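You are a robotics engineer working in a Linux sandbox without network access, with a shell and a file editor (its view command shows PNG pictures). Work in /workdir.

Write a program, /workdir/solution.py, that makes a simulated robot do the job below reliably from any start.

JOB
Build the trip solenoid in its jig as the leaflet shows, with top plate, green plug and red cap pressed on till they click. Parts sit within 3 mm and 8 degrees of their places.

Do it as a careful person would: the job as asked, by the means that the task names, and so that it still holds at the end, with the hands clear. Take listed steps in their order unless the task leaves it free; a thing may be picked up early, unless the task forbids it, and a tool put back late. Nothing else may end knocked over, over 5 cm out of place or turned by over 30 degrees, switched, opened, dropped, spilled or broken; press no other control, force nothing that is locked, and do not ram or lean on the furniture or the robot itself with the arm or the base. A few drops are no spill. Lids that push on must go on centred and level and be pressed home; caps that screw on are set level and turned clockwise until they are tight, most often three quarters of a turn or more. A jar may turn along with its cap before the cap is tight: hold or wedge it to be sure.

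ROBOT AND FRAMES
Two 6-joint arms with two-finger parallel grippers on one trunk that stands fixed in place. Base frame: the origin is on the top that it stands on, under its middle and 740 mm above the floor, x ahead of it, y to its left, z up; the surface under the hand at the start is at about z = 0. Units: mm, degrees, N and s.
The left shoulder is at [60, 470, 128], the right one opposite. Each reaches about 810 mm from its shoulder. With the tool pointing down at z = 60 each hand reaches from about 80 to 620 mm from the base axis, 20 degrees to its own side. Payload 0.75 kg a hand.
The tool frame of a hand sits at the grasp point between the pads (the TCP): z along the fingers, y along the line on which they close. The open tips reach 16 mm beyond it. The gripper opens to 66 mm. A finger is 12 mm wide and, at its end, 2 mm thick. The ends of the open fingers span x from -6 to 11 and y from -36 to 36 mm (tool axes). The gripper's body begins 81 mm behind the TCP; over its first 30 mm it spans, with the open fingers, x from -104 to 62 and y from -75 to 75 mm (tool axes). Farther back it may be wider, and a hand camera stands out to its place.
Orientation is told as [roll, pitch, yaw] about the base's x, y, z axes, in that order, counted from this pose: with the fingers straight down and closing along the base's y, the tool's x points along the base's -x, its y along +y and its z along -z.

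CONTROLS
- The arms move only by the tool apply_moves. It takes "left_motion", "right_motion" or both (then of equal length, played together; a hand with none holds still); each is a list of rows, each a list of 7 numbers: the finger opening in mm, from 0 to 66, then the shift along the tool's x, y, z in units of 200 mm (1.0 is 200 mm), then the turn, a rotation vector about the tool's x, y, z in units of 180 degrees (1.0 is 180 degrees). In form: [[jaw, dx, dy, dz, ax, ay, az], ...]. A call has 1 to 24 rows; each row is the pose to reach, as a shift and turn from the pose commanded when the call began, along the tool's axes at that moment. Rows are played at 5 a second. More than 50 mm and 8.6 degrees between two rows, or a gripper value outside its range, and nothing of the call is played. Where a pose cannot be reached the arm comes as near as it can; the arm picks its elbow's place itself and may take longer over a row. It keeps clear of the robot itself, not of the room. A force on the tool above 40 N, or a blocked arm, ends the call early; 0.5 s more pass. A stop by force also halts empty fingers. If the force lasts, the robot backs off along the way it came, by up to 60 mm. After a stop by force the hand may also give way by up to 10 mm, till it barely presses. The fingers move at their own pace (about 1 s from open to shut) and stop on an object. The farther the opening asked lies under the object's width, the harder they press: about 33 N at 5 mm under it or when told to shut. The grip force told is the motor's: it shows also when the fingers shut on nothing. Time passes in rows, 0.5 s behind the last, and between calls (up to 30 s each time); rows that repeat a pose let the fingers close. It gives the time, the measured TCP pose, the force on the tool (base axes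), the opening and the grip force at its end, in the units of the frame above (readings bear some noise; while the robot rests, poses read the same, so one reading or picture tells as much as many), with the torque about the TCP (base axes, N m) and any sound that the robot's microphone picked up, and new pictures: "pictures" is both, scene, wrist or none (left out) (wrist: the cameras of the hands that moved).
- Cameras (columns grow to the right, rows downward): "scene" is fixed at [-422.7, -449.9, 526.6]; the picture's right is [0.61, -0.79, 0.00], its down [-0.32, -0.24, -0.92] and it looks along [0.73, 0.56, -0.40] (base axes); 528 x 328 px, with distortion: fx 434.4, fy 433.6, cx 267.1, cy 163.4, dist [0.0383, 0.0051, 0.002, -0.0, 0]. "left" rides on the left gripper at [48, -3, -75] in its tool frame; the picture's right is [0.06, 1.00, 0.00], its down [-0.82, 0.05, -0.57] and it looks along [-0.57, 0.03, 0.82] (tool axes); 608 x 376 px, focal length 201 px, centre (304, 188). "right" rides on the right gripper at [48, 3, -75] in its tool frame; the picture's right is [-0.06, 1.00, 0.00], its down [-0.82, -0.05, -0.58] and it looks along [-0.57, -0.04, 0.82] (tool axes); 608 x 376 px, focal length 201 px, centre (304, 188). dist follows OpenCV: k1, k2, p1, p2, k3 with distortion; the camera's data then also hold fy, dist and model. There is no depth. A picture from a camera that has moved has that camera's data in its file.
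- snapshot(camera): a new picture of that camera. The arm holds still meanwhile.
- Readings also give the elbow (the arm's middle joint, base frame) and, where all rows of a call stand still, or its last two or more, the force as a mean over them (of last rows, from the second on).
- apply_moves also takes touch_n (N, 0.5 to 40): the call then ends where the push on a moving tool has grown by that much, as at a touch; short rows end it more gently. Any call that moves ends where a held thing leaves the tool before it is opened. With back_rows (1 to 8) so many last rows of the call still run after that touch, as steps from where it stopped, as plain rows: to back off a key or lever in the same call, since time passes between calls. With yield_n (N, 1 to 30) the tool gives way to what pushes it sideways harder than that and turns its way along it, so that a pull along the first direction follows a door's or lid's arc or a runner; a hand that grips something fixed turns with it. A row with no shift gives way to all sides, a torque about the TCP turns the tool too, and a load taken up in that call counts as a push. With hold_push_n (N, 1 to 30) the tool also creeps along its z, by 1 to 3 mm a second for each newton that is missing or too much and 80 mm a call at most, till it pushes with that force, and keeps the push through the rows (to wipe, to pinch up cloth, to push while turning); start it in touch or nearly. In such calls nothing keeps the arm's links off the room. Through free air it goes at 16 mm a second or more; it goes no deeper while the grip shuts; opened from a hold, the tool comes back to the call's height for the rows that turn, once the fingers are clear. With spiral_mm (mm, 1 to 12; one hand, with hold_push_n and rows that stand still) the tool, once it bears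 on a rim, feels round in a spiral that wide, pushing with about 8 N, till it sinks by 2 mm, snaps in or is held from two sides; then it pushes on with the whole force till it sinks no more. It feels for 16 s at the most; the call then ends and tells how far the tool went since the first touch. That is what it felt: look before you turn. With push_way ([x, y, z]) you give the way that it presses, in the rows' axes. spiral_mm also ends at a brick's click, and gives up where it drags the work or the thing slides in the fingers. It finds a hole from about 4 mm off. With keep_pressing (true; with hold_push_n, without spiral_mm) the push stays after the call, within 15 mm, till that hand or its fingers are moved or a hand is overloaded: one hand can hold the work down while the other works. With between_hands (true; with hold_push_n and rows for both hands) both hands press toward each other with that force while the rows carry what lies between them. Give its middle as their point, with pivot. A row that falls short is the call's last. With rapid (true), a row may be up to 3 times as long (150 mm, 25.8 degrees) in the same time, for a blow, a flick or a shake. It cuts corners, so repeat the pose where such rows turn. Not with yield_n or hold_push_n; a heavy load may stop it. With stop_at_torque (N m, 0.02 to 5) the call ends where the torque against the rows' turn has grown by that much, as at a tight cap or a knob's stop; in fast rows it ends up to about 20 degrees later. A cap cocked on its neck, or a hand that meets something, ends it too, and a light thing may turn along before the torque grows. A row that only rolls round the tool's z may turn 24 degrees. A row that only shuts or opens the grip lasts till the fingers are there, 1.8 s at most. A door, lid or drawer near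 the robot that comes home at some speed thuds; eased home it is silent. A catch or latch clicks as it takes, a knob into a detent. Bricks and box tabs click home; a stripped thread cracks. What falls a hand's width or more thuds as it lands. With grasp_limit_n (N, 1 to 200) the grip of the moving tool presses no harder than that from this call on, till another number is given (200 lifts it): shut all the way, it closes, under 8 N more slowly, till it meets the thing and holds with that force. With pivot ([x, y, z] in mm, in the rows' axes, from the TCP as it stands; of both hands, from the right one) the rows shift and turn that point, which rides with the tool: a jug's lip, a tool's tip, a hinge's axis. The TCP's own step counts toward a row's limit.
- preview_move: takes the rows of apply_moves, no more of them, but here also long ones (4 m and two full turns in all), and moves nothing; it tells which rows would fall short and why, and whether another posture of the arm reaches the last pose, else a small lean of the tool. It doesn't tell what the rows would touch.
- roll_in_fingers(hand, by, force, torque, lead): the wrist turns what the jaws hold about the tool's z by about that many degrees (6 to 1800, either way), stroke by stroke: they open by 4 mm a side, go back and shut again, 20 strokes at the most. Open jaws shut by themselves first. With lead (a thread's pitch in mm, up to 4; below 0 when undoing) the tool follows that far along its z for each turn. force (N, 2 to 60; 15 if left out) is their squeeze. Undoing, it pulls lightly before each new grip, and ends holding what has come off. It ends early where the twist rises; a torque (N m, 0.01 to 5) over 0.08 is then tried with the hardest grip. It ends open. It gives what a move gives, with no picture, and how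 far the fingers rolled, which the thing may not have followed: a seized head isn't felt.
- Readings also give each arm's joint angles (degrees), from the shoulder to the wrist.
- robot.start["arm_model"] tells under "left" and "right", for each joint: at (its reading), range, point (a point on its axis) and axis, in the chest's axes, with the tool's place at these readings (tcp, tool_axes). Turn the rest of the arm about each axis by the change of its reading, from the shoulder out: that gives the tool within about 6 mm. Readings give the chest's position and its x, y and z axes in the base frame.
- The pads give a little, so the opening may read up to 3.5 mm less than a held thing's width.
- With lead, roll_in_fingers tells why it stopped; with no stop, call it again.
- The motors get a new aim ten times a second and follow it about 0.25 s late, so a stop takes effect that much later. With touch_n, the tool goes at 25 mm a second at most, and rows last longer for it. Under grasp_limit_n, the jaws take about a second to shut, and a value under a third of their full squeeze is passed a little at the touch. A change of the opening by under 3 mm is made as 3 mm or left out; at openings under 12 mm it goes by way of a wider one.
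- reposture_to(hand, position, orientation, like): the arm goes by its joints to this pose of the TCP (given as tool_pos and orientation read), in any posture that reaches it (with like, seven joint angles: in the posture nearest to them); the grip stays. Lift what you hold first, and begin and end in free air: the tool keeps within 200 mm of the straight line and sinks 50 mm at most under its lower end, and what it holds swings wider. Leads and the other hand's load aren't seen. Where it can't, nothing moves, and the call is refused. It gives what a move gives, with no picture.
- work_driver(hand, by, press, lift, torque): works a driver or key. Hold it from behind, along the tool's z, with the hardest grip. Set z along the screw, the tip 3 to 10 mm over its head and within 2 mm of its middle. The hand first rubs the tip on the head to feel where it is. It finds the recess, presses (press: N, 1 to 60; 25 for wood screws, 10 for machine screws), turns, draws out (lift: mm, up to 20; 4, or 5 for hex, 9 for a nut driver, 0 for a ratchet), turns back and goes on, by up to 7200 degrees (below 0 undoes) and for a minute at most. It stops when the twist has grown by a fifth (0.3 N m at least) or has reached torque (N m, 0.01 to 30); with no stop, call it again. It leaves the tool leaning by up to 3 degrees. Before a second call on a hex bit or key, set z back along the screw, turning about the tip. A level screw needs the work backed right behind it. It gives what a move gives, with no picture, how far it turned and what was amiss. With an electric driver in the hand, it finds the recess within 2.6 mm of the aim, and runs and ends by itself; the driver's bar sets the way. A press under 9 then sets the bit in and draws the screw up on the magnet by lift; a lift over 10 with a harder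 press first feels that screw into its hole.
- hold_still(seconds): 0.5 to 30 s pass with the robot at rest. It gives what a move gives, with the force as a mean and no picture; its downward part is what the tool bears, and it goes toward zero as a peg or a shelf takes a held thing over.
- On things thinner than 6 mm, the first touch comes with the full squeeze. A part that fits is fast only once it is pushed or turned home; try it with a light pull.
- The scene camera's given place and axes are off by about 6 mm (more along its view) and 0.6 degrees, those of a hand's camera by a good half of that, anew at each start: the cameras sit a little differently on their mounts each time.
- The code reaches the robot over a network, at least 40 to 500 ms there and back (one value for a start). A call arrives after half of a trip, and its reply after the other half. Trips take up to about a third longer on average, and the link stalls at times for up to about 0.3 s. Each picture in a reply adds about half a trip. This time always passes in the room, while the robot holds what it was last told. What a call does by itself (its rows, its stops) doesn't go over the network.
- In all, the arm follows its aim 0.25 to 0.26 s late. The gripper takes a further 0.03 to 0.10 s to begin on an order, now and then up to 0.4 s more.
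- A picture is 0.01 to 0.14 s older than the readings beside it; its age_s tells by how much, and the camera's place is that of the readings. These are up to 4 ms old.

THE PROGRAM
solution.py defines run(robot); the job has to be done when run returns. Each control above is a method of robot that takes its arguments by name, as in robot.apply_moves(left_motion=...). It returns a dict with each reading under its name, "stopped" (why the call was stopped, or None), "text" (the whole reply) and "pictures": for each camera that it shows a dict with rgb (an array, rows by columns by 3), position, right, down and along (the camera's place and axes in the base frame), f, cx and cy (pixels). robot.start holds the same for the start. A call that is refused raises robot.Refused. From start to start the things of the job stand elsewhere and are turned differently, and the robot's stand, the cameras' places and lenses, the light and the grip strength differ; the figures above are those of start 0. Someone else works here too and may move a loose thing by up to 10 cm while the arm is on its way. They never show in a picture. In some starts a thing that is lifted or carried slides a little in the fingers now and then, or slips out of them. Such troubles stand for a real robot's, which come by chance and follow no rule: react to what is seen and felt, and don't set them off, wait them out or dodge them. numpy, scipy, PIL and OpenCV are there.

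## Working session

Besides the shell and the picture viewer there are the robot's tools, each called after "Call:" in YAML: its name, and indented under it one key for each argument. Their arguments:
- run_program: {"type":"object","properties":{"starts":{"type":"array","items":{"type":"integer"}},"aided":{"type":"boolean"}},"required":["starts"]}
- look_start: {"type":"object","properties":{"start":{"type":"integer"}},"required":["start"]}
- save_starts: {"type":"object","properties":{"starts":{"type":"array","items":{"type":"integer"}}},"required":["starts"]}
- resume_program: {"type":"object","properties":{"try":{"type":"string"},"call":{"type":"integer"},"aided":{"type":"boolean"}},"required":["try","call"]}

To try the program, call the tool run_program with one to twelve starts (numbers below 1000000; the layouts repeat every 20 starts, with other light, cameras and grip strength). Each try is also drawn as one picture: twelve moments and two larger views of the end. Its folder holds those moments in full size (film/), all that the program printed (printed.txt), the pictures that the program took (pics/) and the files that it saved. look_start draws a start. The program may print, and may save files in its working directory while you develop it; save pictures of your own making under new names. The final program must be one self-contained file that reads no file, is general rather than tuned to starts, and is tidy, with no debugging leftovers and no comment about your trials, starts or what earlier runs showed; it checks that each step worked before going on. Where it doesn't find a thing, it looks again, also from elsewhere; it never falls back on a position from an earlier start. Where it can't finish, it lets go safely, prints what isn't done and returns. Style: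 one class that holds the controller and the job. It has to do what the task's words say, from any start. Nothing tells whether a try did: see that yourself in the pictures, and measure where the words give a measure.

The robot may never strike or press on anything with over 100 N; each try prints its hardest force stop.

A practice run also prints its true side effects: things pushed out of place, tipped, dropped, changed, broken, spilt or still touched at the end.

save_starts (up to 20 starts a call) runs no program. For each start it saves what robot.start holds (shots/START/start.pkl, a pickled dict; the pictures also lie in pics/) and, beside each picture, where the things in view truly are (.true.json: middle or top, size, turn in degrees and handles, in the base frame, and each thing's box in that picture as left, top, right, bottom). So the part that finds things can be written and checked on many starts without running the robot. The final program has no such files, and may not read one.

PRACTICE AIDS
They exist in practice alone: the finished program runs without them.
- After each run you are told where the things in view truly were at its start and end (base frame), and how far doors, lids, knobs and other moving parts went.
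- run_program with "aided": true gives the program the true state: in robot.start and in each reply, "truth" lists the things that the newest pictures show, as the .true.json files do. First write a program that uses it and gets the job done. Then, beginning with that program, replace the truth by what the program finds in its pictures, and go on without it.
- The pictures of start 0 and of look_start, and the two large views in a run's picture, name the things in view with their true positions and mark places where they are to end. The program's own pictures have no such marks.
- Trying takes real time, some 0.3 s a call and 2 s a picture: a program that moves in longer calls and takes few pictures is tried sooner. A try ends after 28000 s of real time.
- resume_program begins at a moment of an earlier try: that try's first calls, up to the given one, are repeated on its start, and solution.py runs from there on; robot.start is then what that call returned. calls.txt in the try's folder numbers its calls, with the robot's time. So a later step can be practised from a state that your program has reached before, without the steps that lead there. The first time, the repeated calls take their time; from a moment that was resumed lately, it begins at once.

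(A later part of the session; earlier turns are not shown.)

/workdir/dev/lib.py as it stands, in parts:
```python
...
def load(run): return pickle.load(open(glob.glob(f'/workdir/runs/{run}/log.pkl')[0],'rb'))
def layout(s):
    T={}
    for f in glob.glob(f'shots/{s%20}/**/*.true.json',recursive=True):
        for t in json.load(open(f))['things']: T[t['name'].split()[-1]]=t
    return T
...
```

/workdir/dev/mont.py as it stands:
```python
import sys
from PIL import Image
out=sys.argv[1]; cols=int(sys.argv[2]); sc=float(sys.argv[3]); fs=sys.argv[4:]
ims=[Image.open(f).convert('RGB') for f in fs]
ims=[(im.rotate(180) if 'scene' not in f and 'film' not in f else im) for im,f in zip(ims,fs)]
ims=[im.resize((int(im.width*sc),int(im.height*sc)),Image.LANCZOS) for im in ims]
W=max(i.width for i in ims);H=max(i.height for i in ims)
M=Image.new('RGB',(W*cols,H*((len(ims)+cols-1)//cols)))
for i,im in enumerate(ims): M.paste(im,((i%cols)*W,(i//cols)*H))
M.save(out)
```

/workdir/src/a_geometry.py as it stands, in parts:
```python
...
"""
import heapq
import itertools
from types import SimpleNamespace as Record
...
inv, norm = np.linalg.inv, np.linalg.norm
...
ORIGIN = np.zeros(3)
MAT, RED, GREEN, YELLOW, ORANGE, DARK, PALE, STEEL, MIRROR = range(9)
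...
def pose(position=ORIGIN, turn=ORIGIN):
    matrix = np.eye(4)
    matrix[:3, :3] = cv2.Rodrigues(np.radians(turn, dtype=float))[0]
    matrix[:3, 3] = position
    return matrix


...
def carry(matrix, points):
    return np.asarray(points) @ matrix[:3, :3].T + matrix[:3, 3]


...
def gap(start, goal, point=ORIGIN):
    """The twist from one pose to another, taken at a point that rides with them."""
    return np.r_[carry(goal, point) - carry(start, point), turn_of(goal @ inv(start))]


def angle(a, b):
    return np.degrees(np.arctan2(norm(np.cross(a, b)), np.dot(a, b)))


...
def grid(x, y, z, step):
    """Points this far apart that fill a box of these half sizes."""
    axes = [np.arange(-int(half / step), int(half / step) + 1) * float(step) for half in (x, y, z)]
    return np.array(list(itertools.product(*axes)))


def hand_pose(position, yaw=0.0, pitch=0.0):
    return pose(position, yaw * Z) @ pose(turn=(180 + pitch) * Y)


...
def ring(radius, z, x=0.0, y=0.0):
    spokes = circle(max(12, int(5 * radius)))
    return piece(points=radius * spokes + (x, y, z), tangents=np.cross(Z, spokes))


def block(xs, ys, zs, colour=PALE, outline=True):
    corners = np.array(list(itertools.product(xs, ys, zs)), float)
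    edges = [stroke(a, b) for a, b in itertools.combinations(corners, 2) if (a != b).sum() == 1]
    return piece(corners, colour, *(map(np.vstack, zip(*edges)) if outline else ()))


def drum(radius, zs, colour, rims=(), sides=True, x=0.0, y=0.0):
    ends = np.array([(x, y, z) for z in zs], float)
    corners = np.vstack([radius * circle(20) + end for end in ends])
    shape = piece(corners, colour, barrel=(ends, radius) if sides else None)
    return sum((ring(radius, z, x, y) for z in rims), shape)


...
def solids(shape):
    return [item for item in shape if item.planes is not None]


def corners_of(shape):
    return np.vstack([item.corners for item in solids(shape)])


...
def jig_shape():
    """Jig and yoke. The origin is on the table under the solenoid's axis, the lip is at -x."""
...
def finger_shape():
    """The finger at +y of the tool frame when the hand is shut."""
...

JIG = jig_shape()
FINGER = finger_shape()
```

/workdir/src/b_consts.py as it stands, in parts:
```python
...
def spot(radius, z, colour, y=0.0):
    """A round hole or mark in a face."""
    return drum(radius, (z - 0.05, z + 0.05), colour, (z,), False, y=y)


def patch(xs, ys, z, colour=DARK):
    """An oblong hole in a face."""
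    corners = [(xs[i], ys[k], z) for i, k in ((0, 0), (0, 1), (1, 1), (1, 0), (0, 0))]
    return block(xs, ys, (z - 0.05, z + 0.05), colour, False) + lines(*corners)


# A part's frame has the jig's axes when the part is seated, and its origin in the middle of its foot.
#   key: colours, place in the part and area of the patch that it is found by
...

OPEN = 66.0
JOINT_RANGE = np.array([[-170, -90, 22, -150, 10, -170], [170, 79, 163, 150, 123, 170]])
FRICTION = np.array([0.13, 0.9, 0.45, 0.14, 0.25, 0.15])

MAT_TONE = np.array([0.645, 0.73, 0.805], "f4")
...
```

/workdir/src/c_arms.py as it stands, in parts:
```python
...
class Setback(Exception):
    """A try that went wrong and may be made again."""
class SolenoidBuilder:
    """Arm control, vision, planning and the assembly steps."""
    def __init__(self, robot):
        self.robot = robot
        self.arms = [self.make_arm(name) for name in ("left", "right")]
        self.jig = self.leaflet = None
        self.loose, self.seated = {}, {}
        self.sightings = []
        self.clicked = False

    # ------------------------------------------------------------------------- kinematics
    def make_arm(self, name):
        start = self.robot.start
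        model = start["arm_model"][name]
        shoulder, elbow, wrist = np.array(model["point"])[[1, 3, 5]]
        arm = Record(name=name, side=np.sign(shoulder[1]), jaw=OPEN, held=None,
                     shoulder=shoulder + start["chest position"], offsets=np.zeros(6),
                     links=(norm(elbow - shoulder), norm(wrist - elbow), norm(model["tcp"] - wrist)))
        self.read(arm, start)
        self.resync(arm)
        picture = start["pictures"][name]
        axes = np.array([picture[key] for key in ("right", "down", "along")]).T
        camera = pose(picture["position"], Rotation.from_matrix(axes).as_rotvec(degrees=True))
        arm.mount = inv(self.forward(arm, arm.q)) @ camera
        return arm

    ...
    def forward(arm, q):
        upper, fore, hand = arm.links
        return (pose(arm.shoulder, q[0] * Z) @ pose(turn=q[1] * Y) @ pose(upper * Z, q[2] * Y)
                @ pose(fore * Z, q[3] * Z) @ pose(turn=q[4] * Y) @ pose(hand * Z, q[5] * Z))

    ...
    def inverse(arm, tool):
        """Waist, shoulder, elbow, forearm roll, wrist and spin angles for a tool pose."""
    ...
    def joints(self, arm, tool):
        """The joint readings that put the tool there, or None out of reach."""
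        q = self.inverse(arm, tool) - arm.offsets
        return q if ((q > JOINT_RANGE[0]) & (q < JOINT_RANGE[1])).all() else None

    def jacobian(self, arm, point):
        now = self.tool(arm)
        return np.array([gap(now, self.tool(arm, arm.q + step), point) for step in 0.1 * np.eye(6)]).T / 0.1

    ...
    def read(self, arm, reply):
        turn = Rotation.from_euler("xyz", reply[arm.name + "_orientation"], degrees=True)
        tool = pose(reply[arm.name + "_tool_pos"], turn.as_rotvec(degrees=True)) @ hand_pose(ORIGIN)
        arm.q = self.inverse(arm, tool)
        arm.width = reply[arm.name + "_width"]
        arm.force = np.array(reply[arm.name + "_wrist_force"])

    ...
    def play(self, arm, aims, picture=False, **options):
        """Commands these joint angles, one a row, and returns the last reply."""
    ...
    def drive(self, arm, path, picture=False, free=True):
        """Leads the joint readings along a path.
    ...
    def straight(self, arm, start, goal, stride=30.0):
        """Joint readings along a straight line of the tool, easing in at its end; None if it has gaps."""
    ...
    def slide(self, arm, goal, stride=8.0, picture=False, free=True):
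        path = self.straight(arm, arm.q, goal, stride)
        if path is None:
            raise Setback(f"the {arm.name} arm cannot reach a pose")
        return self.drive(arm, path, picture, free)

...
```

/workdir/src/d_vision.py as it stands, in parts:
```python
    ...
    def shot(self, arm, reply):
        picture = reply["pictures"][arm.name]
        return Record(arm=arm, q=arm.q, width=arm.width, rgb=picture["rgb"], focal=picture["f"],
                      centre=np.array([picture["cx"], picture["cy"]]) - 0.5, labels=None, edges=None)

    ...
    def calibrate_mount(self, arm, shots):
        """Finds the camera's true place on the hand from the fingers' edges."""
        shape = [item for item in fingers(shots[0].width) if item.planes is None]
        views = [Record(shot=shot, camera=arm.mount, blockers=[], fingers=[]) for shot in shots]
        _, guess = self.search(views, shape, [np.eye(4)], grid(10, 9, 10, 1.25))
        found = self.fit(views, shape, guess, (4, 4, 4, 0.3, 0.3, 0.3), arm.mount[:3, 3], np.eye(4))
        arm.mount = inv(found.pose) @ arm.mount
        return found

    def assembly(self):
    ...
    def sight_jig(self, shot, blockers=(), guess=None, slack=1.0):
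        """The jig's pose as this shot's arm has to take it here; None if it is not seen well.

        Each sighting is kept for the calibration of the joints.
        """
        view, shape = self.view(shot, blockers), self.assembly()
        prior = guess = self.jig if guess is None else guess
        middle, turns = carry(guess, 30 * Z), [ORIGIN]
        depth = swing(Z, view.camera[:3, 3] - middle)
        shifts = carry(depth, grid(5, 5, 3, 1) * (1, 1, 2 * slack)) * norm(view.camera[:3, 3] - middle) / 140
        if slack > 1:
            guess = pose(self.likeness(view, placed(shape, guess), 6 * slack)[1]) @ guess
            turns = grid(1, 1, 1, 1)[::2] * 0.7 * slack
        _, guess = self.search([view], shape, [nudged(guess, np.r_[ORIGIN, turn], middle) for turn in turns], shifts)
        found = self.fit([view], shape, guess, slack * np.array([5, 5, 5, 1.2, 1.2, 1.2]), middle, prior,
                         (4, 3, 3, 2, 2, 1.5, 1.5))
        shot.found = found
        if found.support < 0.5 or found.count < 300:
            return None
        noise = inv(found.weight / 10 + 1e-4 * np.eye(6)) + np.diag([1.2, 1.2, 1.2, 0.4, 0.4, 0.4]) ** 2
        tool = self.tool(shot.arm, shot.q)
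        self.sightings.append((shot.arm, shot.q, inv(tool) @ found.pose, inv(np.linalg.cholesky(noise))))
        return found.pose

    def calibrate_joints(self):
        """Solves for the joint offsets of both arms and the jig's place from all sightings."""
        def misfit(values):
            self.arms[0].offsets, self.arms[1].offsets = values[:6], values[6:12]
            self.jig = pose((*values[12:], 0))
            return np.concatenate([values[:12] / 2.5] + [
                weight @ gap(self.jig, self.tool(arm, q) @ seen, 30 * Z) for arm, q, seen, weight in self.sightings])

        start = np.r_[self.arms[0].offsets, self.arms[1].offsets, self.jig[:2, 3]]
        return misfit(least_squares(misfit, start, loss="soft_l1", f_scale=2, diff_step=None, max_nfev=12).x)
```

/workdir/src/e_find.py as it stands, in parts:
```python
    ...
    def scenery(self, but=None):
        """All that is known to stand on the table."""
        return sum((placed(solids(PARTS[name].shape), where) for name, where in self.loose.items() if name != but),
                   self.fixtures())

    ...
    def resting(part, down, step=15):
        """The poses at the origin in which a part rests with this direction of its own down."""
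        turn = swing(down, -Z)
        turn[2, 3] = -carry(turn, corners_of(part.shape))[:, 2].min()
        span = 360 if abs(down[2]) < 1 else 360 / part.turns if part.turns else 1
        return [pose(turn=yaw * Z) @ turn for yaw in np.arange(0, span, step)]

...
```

```bash
cd /workdir && cat > dev/k1.py <<'EOF'
exec(open('/workdir/dev/lib.py').read())
for run in ['011_start21','011_start22','011_start33','011_start39']:
    log=load(run); j=SolenoidBuilder(Record(start=log[0]))
    for arm in j.arms:
        j.read(arm,log[0]); C=j.forward(arm,arm.q); D=[];Tq=[]
        for r in log[1:]:
            k=arm.name+'_motion'
            if k not in r['args']: continue
            row=np.array(r['args'][k][-1]); C=C@pose(row[1:4]*200,row[4:]*180)
            j.read(arm,r); J=j.jacobian(arm,ORIGIN)
            tau=J[:3].T@np.array(r[arm.name+'_wrist_force'])/1000*57.3+J[3:].T@np.array(r[arm.name+'_moment'])
            D.append(j.inverse(arm,C)-arm.q); Tq.append(tau)
        D=np.array(D);Tq=np.array(Tq)
        print(run,arm.name,np.array([np.polyfit(D[:,i],Tq[:,i],1)[0] for i in range(6)]),'corr',np.array([np.corrcoef(D[:,i],Tq[:,i])[0,1] for i in range(6)]),'sd',D.std(0))
print(arm.links)
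EOF
python dev/k1.py
```

```text
011_start21 left [ 0.08 -0.07 -5.53  0.02  1.77 -0.02] corr [ 0.14 -0.16 -0.86  0.06  0.23 -0.42] sd [0.6  0.78 0.3  0.43 0.17 0.63]
011_start21 right [-0.19 -0.26 -7.76  0.05  1.19 -0.06] corr [-0.17 -0.56 -0.87  0.09  0.18 -0.79] sd [0.3  0.73 0.22 0.34 0.2  0.32]
011_start22 left [ 0.02  0.12 -4.98  0.18  2.77  0.03] corr [ 0.02  0.2  -0.78  0.26  0.43  0.32] sd [0.47 0.68 0.39 0.39 0.2  0.48]
011_start22 right [-0.02  0.08 -8.95 -0.14 -1.24 -0.05] corr [-0.02  0.23 -0.8  -0.27 -0.15 -0.74] sd [0.47 0.83 0.23 0.39 0.2  0.59]
011_start33 left [-0.57 -0.11 -4.48  0.11  0.95 -0.03] corr [-0.37 -0.3  -0.87  0.26  0.17 -0.25] sd [0.23 0.73 0.35 0.26 0.21 0.26]
011_start33 right [-0.02 -0.11 -7.2  -0.08  0.49  0.  ] corr [-0.02 -0.27 -0.95 -0.14  0.1   0.07] sd [0.29 0.76 0.27 0.43 0.26 0.37]
011_start39 left [-0.45  0.09 -6.32 -0.07  0.41 -0.01] corr [-0.27  0.29 -0.93 -0.09  0.1  -0.09] sd [0.22 0.74 0.35 0.28 0.33 0.25]
011_start39 right [-0.83 -0.07 -6.11 -0.07  2.71  0.01] corr [-0.31 -0.21 -0.89 -0.09  0.36  0.1 ] sd [0.2  0.75 0.33 0.26 0.18 0.27]
(np.float64(305.86707897385753), np.float64(299.93807694255827), np.float64(199.80450445372847))
```

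```bash
cd /workdir && python - <<'EOF'
import re
p='src/a_geometry.py'; s=open(p).read()
s=s.replace("import heapq\n","")
s=s.replace('''def hand_pose(position, yaw=0.0, pitch=0.0):''','''def cloud(xs, ys, zs, step):
    """Points at most this far apart that fill a box, its faces included."""
    axes = [np.linspace(low, high, int(np.ceil((high - low) / step)) + 1) for low, high in (xs, ys, zs)]
    return np.array(list(itertools.product(*axes)))


def hand_pose(position, yaw=0.0, pitch=0.0):''')
s=s.replace('''JIG = jig_shape()
FINGER = finger_shape()
''','''def finger_points(width):
    points = FINGER_POINTS + width / 2 * Y
    return np.vstack([points, points * (1, -1, 1)])


JIG = jig_shape()
FINGER = finger_shape()
FINGER_POINTS = np.vstack([cloud((-2.6 - 0.365 * up, 7.2 + 0.21 * up), (0, 2.6 + 0.46 * up), (16.4 - up,) * 2, 3 + up / 8)
                           for up in range(0, 86, 4)])
HAND_POINTS = np.vstack([cloud((-35, 35), (-75, 75), (-130, -75), 14), cloud((-104, -35), (-25, 25), (-135, -81), 14),
                         cloud((30, 62), (-20, 20), (-95, -65), 14), cloud((-40, 40), (-40, 40), (-240, -130), 20)])
''')
open(p,'w').write(s)

p='src/b_consts.py'; s=open(p).read()
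a=s.index("# A part's frame"); b=s.index("OPEN = 66.0")
s=s[:a]+'''def grips(width, z, depth, pitches, yaws=(0,)):
    """Tool poses in a part's frame that put the fingertips this far past the point z on its axis."""
    return [Record(width=width, tool=hand_pose(z * Z, yaw, pitch) @ pose((-1.5, 0, depth - 16.2)))
            for yaw in yaws for pitch in pitches]


LEANING = (-20, 20)
TURNING = (-140, -130, -90, -50, -40, 40, 50, 90, 130, 140)

# The parts in the leaflet's order. A part's frame has the jig's axes when the part is seated, and
# its origin in the middle of its foot.
#   key: colours, place in the part and area of the patch that it is found by
#   turns: how many turns about its axis leave it alike (0: round)
#   rests: which of its directions can point down on the table, the usual one first
#   gates: heights in the jig at which its foot has to find an opening
#   seating, moving: the grips for putting it in, and further ones for moving and turning it
PARTS = {part.name: part for part in (
    Record(name="core", seat=pose(12 * Z), gates=[16], clicks=False, turns=0,
           key=([DARK], 12 * Z, (300, 1400)), rests=[-Z, (0.97, 0, 0.24)],
           seating=grips(16, 19, 6, [0]), moving=grips(16, 19, 6, LEANING) + grips(16, 15, 3, TURNING),
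           shape=drum(13, (0, 4), DARK, (0, 4)) + drum(8, (4, 23.5), DARK, (23.5,)) + drum(4, (23.5, 30.5), DARK, (30.5,))),
    Record(name="spring", seat=pose(36 * Z), gates=[43], clicks=False, turns=0,
           key=([DARK, PALE], 8 * Z, (50, 520)), rests=[-Z, X],
           seating=grips(14, 10, 4, [0]), moving=grips(14, 10, 4, LEANING) + grips(14, 9, 2, TURNING),
           shape=drum(7, (0, 15.7), STEEL, (0.3, 15.7)) + ring(5, 15.7) + ring(5, 0)),
    Record(name="coil", seat=pose(16 * Z), gates=[73, 52, 36], clicks=False, turns=1,
           key=([YELLOW, ORANGE, RED], 30 * Z, (100, 2200)), rests=[-Z, X, Y, -Y, Z, (-0.93, 0, 0.37)],
           seating=grips(42, 34, 6, [0], (-90, 90)),
           moving=grips(42, 36, 6, LEANING + (0,), (0, 90, 180, 270)) + grips(42, 30, 4, TURNING, (0, 90, 180, 270)),
           shape=block((-21, 21), (-21, 21), (0, 3)) + block((-21, 21), (-21, 21), (45, 48))
           + drum(19, (3, 15), ORANGE) + drum(19.2, (15, 33), YELLOW, (15, 33)) + drum(19, (33, 45), ORANGE)
           + spot(8.4, 48, ORANGE) + spot(8.4, 0, ORANGE)
           + block((-39, -21), (-12, 12), (0, 16)) + block((-33.5, -27), (-7.75, 7.75), (16, 22), DARK)),
    Record(name="plunger", seat=pose(52 * Z), gates=[64], clicks=False, turns=0,
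           key=([YELLOW], 35 * Z, (40, 600)), rests=[-Z, X],
           seating=grips(10, 40, 8, [0]), moving=grips(10, 40, 8, LEANING) + grips(16, 14, 3, TURNING),
           shape=drum(8, (0, 20), MIRROR, (0.3, 20)) + drum(5, (20, 47), YELLOW)
           + drum(4, (47, 48), YELLOW, (48,), False)),
    Record(name="plate", seat=pose(65 * Z), gates=[100, 73], clicks=True, turns=2,
           key=([YELLOW], 14 * Z, (200, 1000)), rests=[-Z, Z],
           seating=grips(25.6, 13, 3.5, [0], range(0, 180, 30)), moving=grips(25.6, 13, 2.5, LEANING, range(0, 180, 30)),
           shape=block((-21, 21), (-33, 33), (0, 8)) + drum(12.8, (8, 16), YELLOW, (8, 16)) + spot(5.5, 16, DARK)
           + spot(5.5, 0, DARK) + sum((patch((-7.5, 7.5), ys, z) for ys in ((-27.6, -21.4), (21.4, 27.6)) for z in (0, 8)), [])),
    Record(name="plug", seat=pose((-30.25, 0, 32)), gates=[38], clicks=True, turns=2,
           key=([GREEN], 11 * Z, (200, 1200)), rests=[X, -Z, Z, Y],
           seating=grips(22, 14, 4, [-25]), moving=grips(22, 13, 2, TURNING + LEANING + (0, 70, -70, 110, -110)),
           shape=block((-6.5, 6.5), (-11, 11), (0, 22), GREEN) + spot(3.2, 22, PALE, -5) + spot(3.2, 22, PALE, 5)
           + patch((-3.7, 3.7), (-8.2, 8.2), 0)),
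    Record(name="cap", seat=pose(91 * Z), gates=[100], clicks=True, turns=0,
           key=([RED], 10 * Z, (180, 900)), rests=[-Z, X, Z],
           seating=grips(20, 11, 4, [0]), moving=grips(20, 11, 4, LEANING) + grips(20, 9, 2, TURNING),
           shape=drum(10, (0, 16), RED, (0, 16)) + drum(8, (16, 18), RED, (18,), False) + spot(5.4, 0, DARK)))}

'''+s[b:]
s=s.replace('''FRICTION = np.array([0.13, 0.9, 0.45, 0.14, 0.25, 0.15])
''','''FRICTION = np.array([0.13, 0.9, 0.45, 0.14, 0.25, 0.15])  # degrees of lead at which a joint moves
STIFFNESS = np.array([0.75, 4.6, 4.0, 0.18, 0.65, 0.18])  # N m for each further degree
MAP_ORIGIN, MAP_SIZE = np.array([300, 900]), np.array([1200, 1800])
''')
open(p,'w').write(s)
p='src/d_vision.py'; s=open(p).read()
s=s.replace(", diff_step=None","").replace("        arm.mount = inv(found.pose) @ arm.mount\n        return found\n","        arm.mount = inv(found.pose) @ arm.mount\n").replace("        shot.found = found\n","")
open(p,'w').write(s)
p='src/c_arms.py'; s=open(p).read()
s=s.replace("jaw=OPEN, held=None,","jaw=OPEN, held=None, parked=False,")
s=s.replace("self.clicked = False\n","self.clicked = False\n",1)
open(p,'w').write(s)
EOF
cat > src/f_motion.py <<'EOF'

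    # ------------------------------------------------------------- moving among the things

    def relief(self, but=None):
        """Height maps of all that stands on the table, widened by a small, a middling and a large margin."""
        heights = np.zeros(MAP_SIZE, "f4")
        for item in solids(self.scenery(but)):
            cells = self.cells(item.corners)
            box = tuple(slice(low, high + 1) for low, high in zip(cells.min(1), cells.max(1)))
            x, y = (axis - origin for axis, origin in zip(np.ogrid[box], MAP_ORIGIN))
            a, b, c, d = item.planes.T[..., None, None] + 1e-9
            levels, upper = -(a * x + b * y + d) / c, c.ravel() > 0
            top = levels[upper].min(0)
            heights[box] = np.maximum(heights[box], top * (top > levels[~upper].max(0)))
        return Record(**{name: cv2.dilate(heights, np.ones((2 * margin + 1,) * 2))
                         for name, margin in (("tight", 2), ("fair", 7), ("wide", 15))})

    @staticmethod
    def cells(points):
        return np.clip(points[..., :2].round() + MAP_ORIGIN, 0, MAP_SIZE - 1).astype(int).T

    def headroom(self, heights, points):
        return (points[:, 2] - heights[tuple(self.cells(points))]).min()

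    def raised(self, arm, tool, rise):
        """The tool higher up, and drawn toward the middle of the arm's reach as far as needed."""
        inward = (arm.shoulder - tool[:3, 3]) * (1, 1, 0)
        inward *= np.sign(norm(inward) - 350) / norm(inward)
        choices = (pose(max(rise, 0) * Z + pull * inward) @ tool for pull in range(0, 160, 10))
        return next((choice for choice in choices if self.joints(arm, choice) is not None), tool)

    def travel(self, arm, goal, picture=False):
        """Takes the tool up, across and down to a pose, with the other arm out of the way."""
        for other in self.arms:
            if other is not arm and not other.parked:
                self.park(other)
        arm.parked = False
        return self.drive(arm, self.route(arm, goal), picture)

    def park(self, arm):
        self.drive(arm, self.route(arm, hand_pose((230, 400 * arm.side, 230))))
        arm.parked = True

    def route(self, arm, goal):
        heights = self.relief().wide
        points = np.vstack([HAND_POINTS, finger_points(max(arm.jaw, arm.width))])
        if arm.held:
            points = np.vstack([points, carry(arm.held.pose, corners_of(arm.held.part.shape))])
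        if self.joints(arm, goal) is None:
            raise Setback(f"the {arm.name} arm cannot reach a pose")
        hub = hand_pose((230, 250 * arm.side, 150))
        for hubs, lowest in itertools.product(([], [hub]), (62, 92, 128, 170, 220)):
            stops = [self.raised(arm, tool, lowest - carry(tool, points)[:, 2].min())
                     for tool in (self.tool(arm), *hubs, goal)]
            legs, q = [], arm.q
            for stop in stops + [goal]:
                leg = self.straight(arm, q, stop) or [q]
                legs.append(leg if abs(leg[-1] - q).max() > 0.01 else [])
                q = leg[-1]
            if all(self.headroom(heights, carry(self.tool(arm, q), points)) > 12 for leg in legs[1:-1] for q in leg):
                return sum(legs, []) or [q]
        raise Setback(f"the {arm.name} arm finds no clear way")

    def settle(self, arm, goal, point, tolerance):
        """Brings a point that rides with the tool to its place in the goal pose.

        The last millimetres are left to the wrist, whose joints run the most freely.
        """
        for turn in range(6):
            error = gap(self.tool(arm), goal, point)
            if turn < 3 and (norm(error[:2]) > 4 or abs(error[2]) > 3 or norm(error[3:5]) > 1.5):
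                self.slide(arm, goal)
            elif norm(error[:2]) > tolerance or abs(error[2]) > 1.2 or abs(error[5]) > 0.5:
                used = [1, 3, 4, 5] if abs(error[2]) > 1.2 else [3, 4, 5]
                weights = np.array([1, 1, 0.5 * (1 in used), 0.1, 0.1, 1])
                step = np.zeros(6)
                step[used] = np.linalg.lstsq(self.jacobian(arm, point)[:, used] * weights[:, None],
                                             error * weights, rcond=0.02)[0]
                self.drive(arm, [arm.q + 0.6 * step, arm.q + step])
            else:
                break

    def lean(self, arm, point, force, rows):
        """Adds this much to the downward push at a point that rides with the tool."""
        torques = np.degrees(self.jacobian(arm, point)[2]) / 1000 * -force
        aims = np.linspace(arm.aim, arm.aim + torques / STIFFNESS, rows + 1)[1:]
        self.play(arm, [*aims, aims[-1], aims[-1]])

    def relax(self, arm):
        """Takes all push off the tool, without moving it."""
        self.play(arm, np.linspace(arm.aim, arm.q + (arm.low + arm.high) / 2, 5)[1:])

    def look(self, arm):
        return self.shot(arm, self.robot.snapshot(camera=arm.name))
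EOF
cat > src/g_plan.py <<'EOF'

    # ---------------------------------------------------------------------------- planning

    def strain(self, arm, tool, rise=0.0):
        """How awkward a tool pose is for the arm, also this much higher up; inf out of reach."""
        cost = 0.0
        for height in {0.0, rise}:
            q = self.joints(arm, pose(height * Z) @ tool)
            if q is None:
                return np.inf
            slack = np.minimum(q - JOINT_RANGE[0], JOINT_RANGE[1] - q) / (20, 15, 16, 30, 25, 25)
            cost = max(cost, 4 * (np.maximum(1 - slack, 0) ** 2).sum() + (q[5] / 200) ** 2 + (q[3] / 120) ** 2)
        return cost

    def crowding(self, relief, tool, jaw, target):
        """How cramped a tool pose is, and how badly its camera sees the target; inf where it collides."""
        tips, hand = carry(tool, finger_points(jaw)), carry(tool, HAND_POINTS)
        if self.headroom(relief.tight, tips) < 0 or self.headroom(relief.fair, hand) < 7:
            return np.inf
        sight = np.linspace(target, carry(tool, (48, 0, -75)), 30)
        return (2.0 * (self.headroom(relief.fair, tips) < 0) + 0.5 * (self.headroom(relief.wide, tips) < 0)
                + 1.0 * (self.headroom(relief.wide, hand) < 7) + 1.5 * (self.headroom(relief.tight, sight) < 0))

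    def options(self, part, where, relief, grips, play, rise):
        """For each arm and grip that can hold the part at this pose: the cost, and the pose to go by."""
        found = {}
        for turn in np.arange(0, 360, 360 / (part.turns or 24)):
            twin = where @ pose(turn=turn * Z)
            for index, grip in enumerate(grips):
                tool = twin @ grip.tool
                if tool[2, 2] < -0.58 and abs(tool[2, 1]) < 0.12:
                    crowding = self.crowding(relief, tool, grip.width + play, carry(twin, 6 * Z)) + 1 + tool[2, 2]
                    for number, arm in enumerate(self.arms * (crowding < np.inf).item()):
                        cost = crowding + self.strain(arm, tool, rise)
                        if cost < found.get((number, index), (np.inf,))[0]:
                            found[number, index] = (cost, twin)
        return found

    def free_spots(self, relief):
        """Places on the bare mat where a part can be set down on its way."""
        room = cv2.distanceTransform((relief.tight <= 0).astype("u1"), cv2.DIST_L2, 3)
        spots = []
        for anchor in ((190, 0), (290, 0), (240, 100), (240, -100), (290, 240), (290, -240)):
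            places = grid(90, 90, 0, 10) + (*anchor, 0)
            free = room[tuple(self.cells(places))]
            best = (np.minimum(free, 70) - 0.3 * norm(places[:, :2] - anchor, axis=1)).argmax()
            if free[best] > 40:
                spots.append(places[best])
        return spots

    def plan(self, part):
        """The next move for a loose part: into its seat, or to where the next move is easier."""
        relief, grips = self.relief(but=part.name), part.seating + part.moving
        taking = self.options(part, self.loose[part.name], relief, grips, 14, 40)
        seating = self.options(part, self.jig @ part.seat, relief, part.seating, 8, part.gates[0] + 6 - part.seat[2, 3])
        onward = {key: Record(cost=cost, goal=twin, seats=True) for key, (cost, twin) in seating.items()}

        def cheapest(options):
            return min(((options[key][0] + onward[key].cost, key) for key in options.keys() & onward.keys()),
                       default=(np.inf, None))

        if cheapest(taking)[0] > 5:
            rests = [-Z] if angle(self.loose[part.name][:3, 2], Z) < 30 else [-Z, X]
            stages = [self.options(part, pose(spot) @ rest, relief, grips, 14, 40) for spot in self.free_spots(relief)
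                      for down in rests for rest in self.resting(part, down, 30)]
            for stage in stages * 3:
                further = cheapest(stage)[0] + 5
                for key, (cost, twin) in stage.items():
                    if cost + further < (onward[key].cost if key in onward else np.inf):
                        onward[key] = Record(cost=cost + further, goal=twin, seats=False)
        cost, key = cheapest(taking)
        if key is None:
            raise Setback(f"no way is found to take the {part.name} where it lies")
        return Record(arm=self.arms[key[0]], grip=grips[key[1]], start=taking[key][1],
                      goal=onward[key].goal, seats=onward[key].seats, cost=cost)

    def peer(self, target, yaws, pitch, standoff):
        """Takes a picture of a point from the handiest of these sides."""
        relief = self.relief()
        tools = [hand_pose(target, yaw, tilt) @ pose((0.35 * away, 0, -away))
                 for away in (standoff, standoff + 50) for tilt in (pitch, pitch / 2) for yaw in yaws]
        choices = [(self.crowding(relief, pose(-12 * Z) @ tool, OPEN, target + 6 * Z) + self.strain(arm, tool)
                    + 2 * (index // len(yaws)) + arm.parked, index, arm.side, arm, tool)
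                   for index, tool in enumerate(tools) for arm in self.arms if not arm.held]
        cost, *_, arm, tool = min(choices)
        if cost == np.inf:
            raise Setback("no place is found to look from")
        arm.jaw = OPEN
        return self.travel(arm, tool, picture=True)
EOF
cat > dev/p1.py <<'EOF'
exec(open('/workdir/dev/lib.py').read())
st=load('011_start21')[0]
def world(s):
    T=layout(s); j=SolenoidBuilder(Record(start=st))
    yk={13:(242,100),16:(342,100)}.get(s) if 'yoke' not in T else T['yoke']['centre'][:2]
    j.jig=pose((yk[0]+8,yk[1],0))
    if 'leaflet' in T:
        L=T['leaflet']; j.leaflet=pose((*L['centre'][:2],0),(L['yaw']+90)*Z)@pose((-97,0,0))
    for n,p in PARTS.items():
        if n not in T: continue
        c=T[n]['centre']; w=pose((c[0],c[1],0),(T[n]['yaw']+90)*Z)
        if n=='coil': w=w@pose((9,0,0))
        if n=='plug': w=w@j.resting(p,X)[0]@pose(-11*Z)
        j.loose[n]=w
    return j
def hand(T): 
    return f"yaw {np.degrees(np.arctan2(-T[0,1],T[1,1])):.0f} tilt {angle(T[:3,2],-Z):.0f}"
if __name__=='__main__':
  for s in map(int,sys.argv[1:]) if sys.argv[1:] else range(20):
    j=world(s); out=[]; t=time.time()
    for n,p in PARTS.items():
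        if n not in j.loose: continue
        o=[]
        for k in range(5):
            try: m=j.plan(p)
            except Setback as e: o.append('FAIL'); break
            o.append(f"{m.arm.name[0]}{angle((m.start@m.grip.tool)[:3,2],-Z):.0f}"+(f"[{hand(m.goal@m.grip.tool).split()[1]}]" if m.seats else '')+f"({m.cost:.0f})")
            if m.seats: break
            j.loose[n]=m.goal
        del j.loose[n]; j.seated[n]=p.seat; out.append(n[:5]+' '+'>'.join(o))
    print(s,' | '.join(out),f'{time.time()-t:.0f}s')
EOF
python dev/p1.py
```

```text
0 core l0[-90](4) | sprin r0(9)>l0[-75](4) | coil l0[-90](2) | plung r0(7)>l0[-60](2) | plate r0(7)>l0[-60](2) | plug r0(14)>r40(9)>l25[-0](3) | cap r0(7)>l0[-75](2) 5s
1 core r0[90](4) | sprin r20(11)>r0[75](4) | coil r0[90](2) | plung l20(7)>r0[60](2) | plate l0(7)>r0[60](2) | plug r0(14)>r50(9)>l25[-0](3) | cap r0[75](2) 4s
2 core r0[90](4) | sprin r0[75](4) | coil l0[-90](2) | plung l0[-75](2) | plate r0[120](2) | plug r40(10)>l25[-0](3) | cap r0[75](2) 1s
3 core l0[-90](4) | sprin l0[-75](7) | coil l0[-90](2) | plung l0[-60](2) | plate r0(7)>l0[-30](2) | plug r40(11)>l25[-0](3) | cap l0[-75](2) 2s
4 core l0[-90](4) | sprin r0[75](4) | coil l0[-90](2) | plung r0[165](3) | plate r0[180](4) | plug l20(15)>r40(9)>l25[-0](3) | cap FAIL 2s
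5 core l0[-90](4) | sprin l0[-75](5) | coil l0[-90](2) | plung r0(7)>l0[-60](2) | plate r0(7)>l0[-60](2) | plug r50(9)>l25[-0](3) | cap r0(7)>l0[-75](2) 3s
6 core r0[90](5) | sprin l0[-75](4) | coil l0[90](3) | plung l0[-60](2) | plate r0(7)>l0[-30](2) | plug r50(13)>l25[-0](3) | cap l0[-75](2) 2s
7 core l0[-90](4) | sprin l0[-75](4) | coil l0[90](3) | plung l0[-60](2) | plate r0(7)>l0[-60](2) | plug l20(14)>l40(9)>r25[-0](3) | cap l0[-75](4) 3s
8 core r0[90](4) | sprin l0[-75](4) | coil l0[-90](2) | plung r0[60](2) | plate r0[60](2) | plug l50(10)>r25[-0](3) | cap r0[75](2) 1s
9 core l0[-90](4) | sprin l0[-75](4) | coil l0[90](3) | plung r0(7)>l0[-60](2) | plate r0(7)>l0[-60](2) | plug r0(14)>r50(9)>l25[-0](3) | cap r0(7)>l0[-75](2) 4s
10 core l0[-90](4) | sprin l0[-75](4) | coil l0[90](3) | plung l0[-60](2) | plate l0[-90](2) | plug l40(12)>l25[-0](3) | cap r0(7)>l0[-75](2) 2s
11 core l0[-90](4) | sprin l0[-75](4) | coil l0[-90](3) | plung l0[-45](2) | plate r0(7)>l0[-60](2) | plug r50(10)>l25[-0](3) | cap l0[-75](2) 2s
12 core l0(9)>r0[90](4) | sprin r0[75](7) | coil l0(7)>r0[90](2) | plung l0(7)>r0[60](2) | plate r0[30](2) | plug r40(10)>l25[-0](3) | cap r0[75](2) 4s
13 core l0[-90](4) | sprin r0(9)>l0[-75](4) | coil l0[-90](2) | plung l0[-60](2) | plate r0(7)>l0[-60](2) | plug l20(18)>r50(9)>l25[-0](3) | cap l0[-75](2) 3s
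14 core r0[90](5) | sprin r0[75](5) | coil l0(7)>r0[90](2) | plung r0[45](2) | plate r0[90](2) | plug r40(9)>r25[-0](3) | cap r0[75](2) 2s
15 core r0[90](5) | sprin l0[-75](4) | coil l0[-90](2) | plung r0[60](2) | plate r0[30](2) | plug r50(12)>l25[-0](3) | cap r0[75](2) 2s
16 core l0[-90](4) | sprin l0[-75](4) | coil l0[-90](2) | plung l0[-45](2) | plate l0[-60](2) | plug r40(13)>l25[-0](3) | cap l0[-75](6) 2s
17 core r0[90](5) | sprin r0[75](4) | coil l0[-90](2) | plung l0[-60](2) | plate r0[180](4) | plug r20(16)>r50(9)>l25[-0](3) | cap r0[180](4) 2s
18 core l0[-90](4) | sprin l0[-75](4) | coil l0[90](3) | plung r0(7)>l0[-60](2) | plate r0(7)>l0[-30](2) | plug l40(10)>l25[-0](3) | cap r0(7)>l0[-75](2) 3s
19 core r0[90](4) | sprin r0[75](5) | coil l0(7)>r0[90](2) | plung r0[60](2) | plate r0[120](2) | plug r40(9)>r25[-0](3) | cap r0[75](2) 2s
```

```bash
cd /workdir && cat > dev/p2.py <<'EOF'
exec(open('/workdir/dev/p1.py').read().split("if __name__")[0])
j=world(4); print(layout(4)['leaflet'],j.leaflet)
for n,p in PARTS.items():
    if n!='cap': del j.loose[n]; j.seated[n]=p.seat
p=PARTS['cap']; rel=j.relief('cap')
for nm,w in (('pick',j.loose['cap']),('seat',j.jig@p.seat)):
  for yaw in range(-180,180,15):
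    tool=pose(w[:3,3],yaw*Z)@p.seating[0].tool
    tips,hd=carry(tool,finger_points(34)),carry(tool,HAND_POINTS)
    i=(hd[:,2]-rel.fair[tuple(j.cells(hd))]).argmin()
    print(nm,yaw,round(j.headroom(rel.tight,tips)),round(j.headroom(rel.fair,hd)),HAND_POINTS[i],hd[i],[round(j.strain(a,tool,40),1) for a in j.arms])
EOF
python dev/p2.py | head -40; rm -f pics/m.png; python dev/mont.py pics/m.png 2 1.3 shots/4/pics/*scene.png shots/4/pics/*left.png
```

```text
{'name': 'leaflet', 'centre': [470.0, 108.0, 133.0], 'size': [420.0, 193.0, 265.0], 'yaw': -86.0, 'tilt': 0, 'foot_top_z': [0.0, 265.0], 'box': [77, 135, 351, 312]} [[  1.    -0.07   0.   373.24]
 [  0.07   1.     0.   101.23]
 [  0.     0.     1.     0.  ]
 [  0.     0.     0.     1.  ]]
pick -180 7 4 [-62.6 -12.5 -81. ] [250.9  57.5 104.2] [np.float64(0.4), np.float64(2.4)]
pick -165 7 4 [-48.8 -25.  -81. ] [259.94  56.13 104.2 ] [np.float64(0.3), np.float64(2.4)]
pick -150 -10 4 [-48.8 -25.  -81. ] [258.94  41.5  104.2 ] [np.float64(0.2), np.float64(2.4)]
pick -135 -18 -2 [-35.   -47.73 -75.  ] [255.44  52.94  98.2 ] [np.float64(0.1), np.float64(4.2)]
pick -120 -22 -2 [-35.   -61.36 -75.  ] [243.61  44.07  98.2 ] [np.float64(0.1), inf]
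pick -105 -22 -2 [-21.   -61.36 -75.  ] [249.9   39.15  98.2 ] [np.float64(0.1), np.float64(6.1)]
pick -90 -14 -2 [  7. -75. -75.] [240.   50.5  98.2] [np.float64(0.0), np.float64(2.9)]
pick -75 -18 -2 [ 21.   -61.36 -75.  ] [250.68  47.95  98.2 ] [np.float64(0.0), np.float64(2.4)]
pick -60 -18 -2 [ 35.   -61.36 -75.  ] [245.11  43.33  98.2 ] [np.float64(0.0), np.float64(2.4)]
pick -45 -14 15 [ 62. -20. -65.] [258.08  73.64  88.2 ] [np.float64(0.0), np.float64(2.4)]
pick -30 7 -12 [ 62. -20. -65.] [252.61  57.93  88.2 ] [np.float64(0.0), np.float64(2.4)]
pick -15 7 -15 [-104.   25.  -81.] [423.38  41.84 104.2 ] [np.float64(0.0), np.float64(2.5)]
pick 0 7 -13 [-104.   25.  -81.] [420.5  70.  104.2] [np.float64(0.1), np.float64(2.5)]
pick 15 7 -16 [-104.  -25.  -81.] [423.38  48.16 104.2 ] [np.float64(0.1), np.float64(2.6)]
pick 30 2 -12 [-104.  -25.  -81.] [418.87  76.1  104.2 ] [np.float64(0.2), np.float64(2.7)]
pick 45 -14 -2 [ 35.    47.73 -75.  ] [257.56  55.06  98.2 ] [np.float64(0.3), np.float64(2.7)]
pick 60 -18 -2 [ 21.    61.36 -75.  ] [252.11  58.79  98.2 ] [np.float64(0.4), np.float64(2.7)]
pick 75 -18 -2 [  7.    61.36 -75.  ] [254.3   55.57  98.2 ] [np.float64(0.4), np.float64(2.7)]
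pick 90 -14 -2 [ -7.    61.36 -75.  ] [253.64  53.5   98.2 ] [np.float64(0.7), np.float64(2.7)]
pick 105 -22 -2 [-21.    61.36 -75.  ] [249.9   50.85  98.2 ] [np.float64(3.0), np.float64(2.6)]
pick 120 -22 -2 [-35.    47.73 -75.  ] [255.42  52.75  98.2 ] [inf, np.float64(2.6)]
pick 135 -18 17 [-35.    34.09 -75.  ] [265.08  46.7   98.2 ] [np.float64(3.5), np.float64(2.5)]
pick 150 -10 4 [-48.8  25.  -81. ] [258.94  48.5  104.2 ] [np.float64(0.8), np.float64(2.4)]
pick 165 7 4 [-62.6  12.5 -81. ] [249.85  49.52 104.2 ] [np.float64(0.5), np.float64(2.4)]
seat -180 25 89 [ -7.    -6.82 -75.  ] [241.5   56.82 189.2 ] [np.float64(0.3), inf]
seat -165 25 89 [ -7.    -6.82 -75.  ] [240.02  54.39 189.2 ] [np.float64(0.2), inf]
seat -150 25 89 [ -7.    -6.82 -75.  ] [239.23  51.65 189.2 ] [np.float64(0.2), inf]
seat -135 25 89 [ -7.    -6.82 -75.  ] [239.17  48.81 189.2 ] [np.float64(0.1), inf]
seat -120 25 89 [ -7.    -6.82 -75.  ] [239.85  46.05 189.2 ] [np.float64(0.1), inf]
seat -105 25 89 [ -7.    -6.82 -75.  ] [241.21  43.55 189.2 ] [np.float64(0.0), inf]
seat -90 25 89 [ -7.    -6.82 -75.  ] [243.18  41.5  189.2 ] [np.float64(0.0), inf]
seat -75 25 89 [ -7.    -6.82 -75.  ] [245.61  40.02 189.2 ] [np.float64(0.0), inf]
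seat -60 25 89 [ -7.    -6.82 -75.  ] [248.35  39.23 189.2 ] [np.float64(0.0), inf]
seat -45 25 89 [ -7.    -6.82 -75.  ] [251.19  39.17 189.2 ] [np.float64(0.0), inf]
seat -30 25 89 [ -7.    -6.82 -75.  ] [253.95  39.85 189.2 ] [np.float64(0.0), inf]
seat -15 25 89 [ -7.    -6.82 -75.  ] [256.45  41.21 189.2 ] [np.float64(0.1), inf]
```

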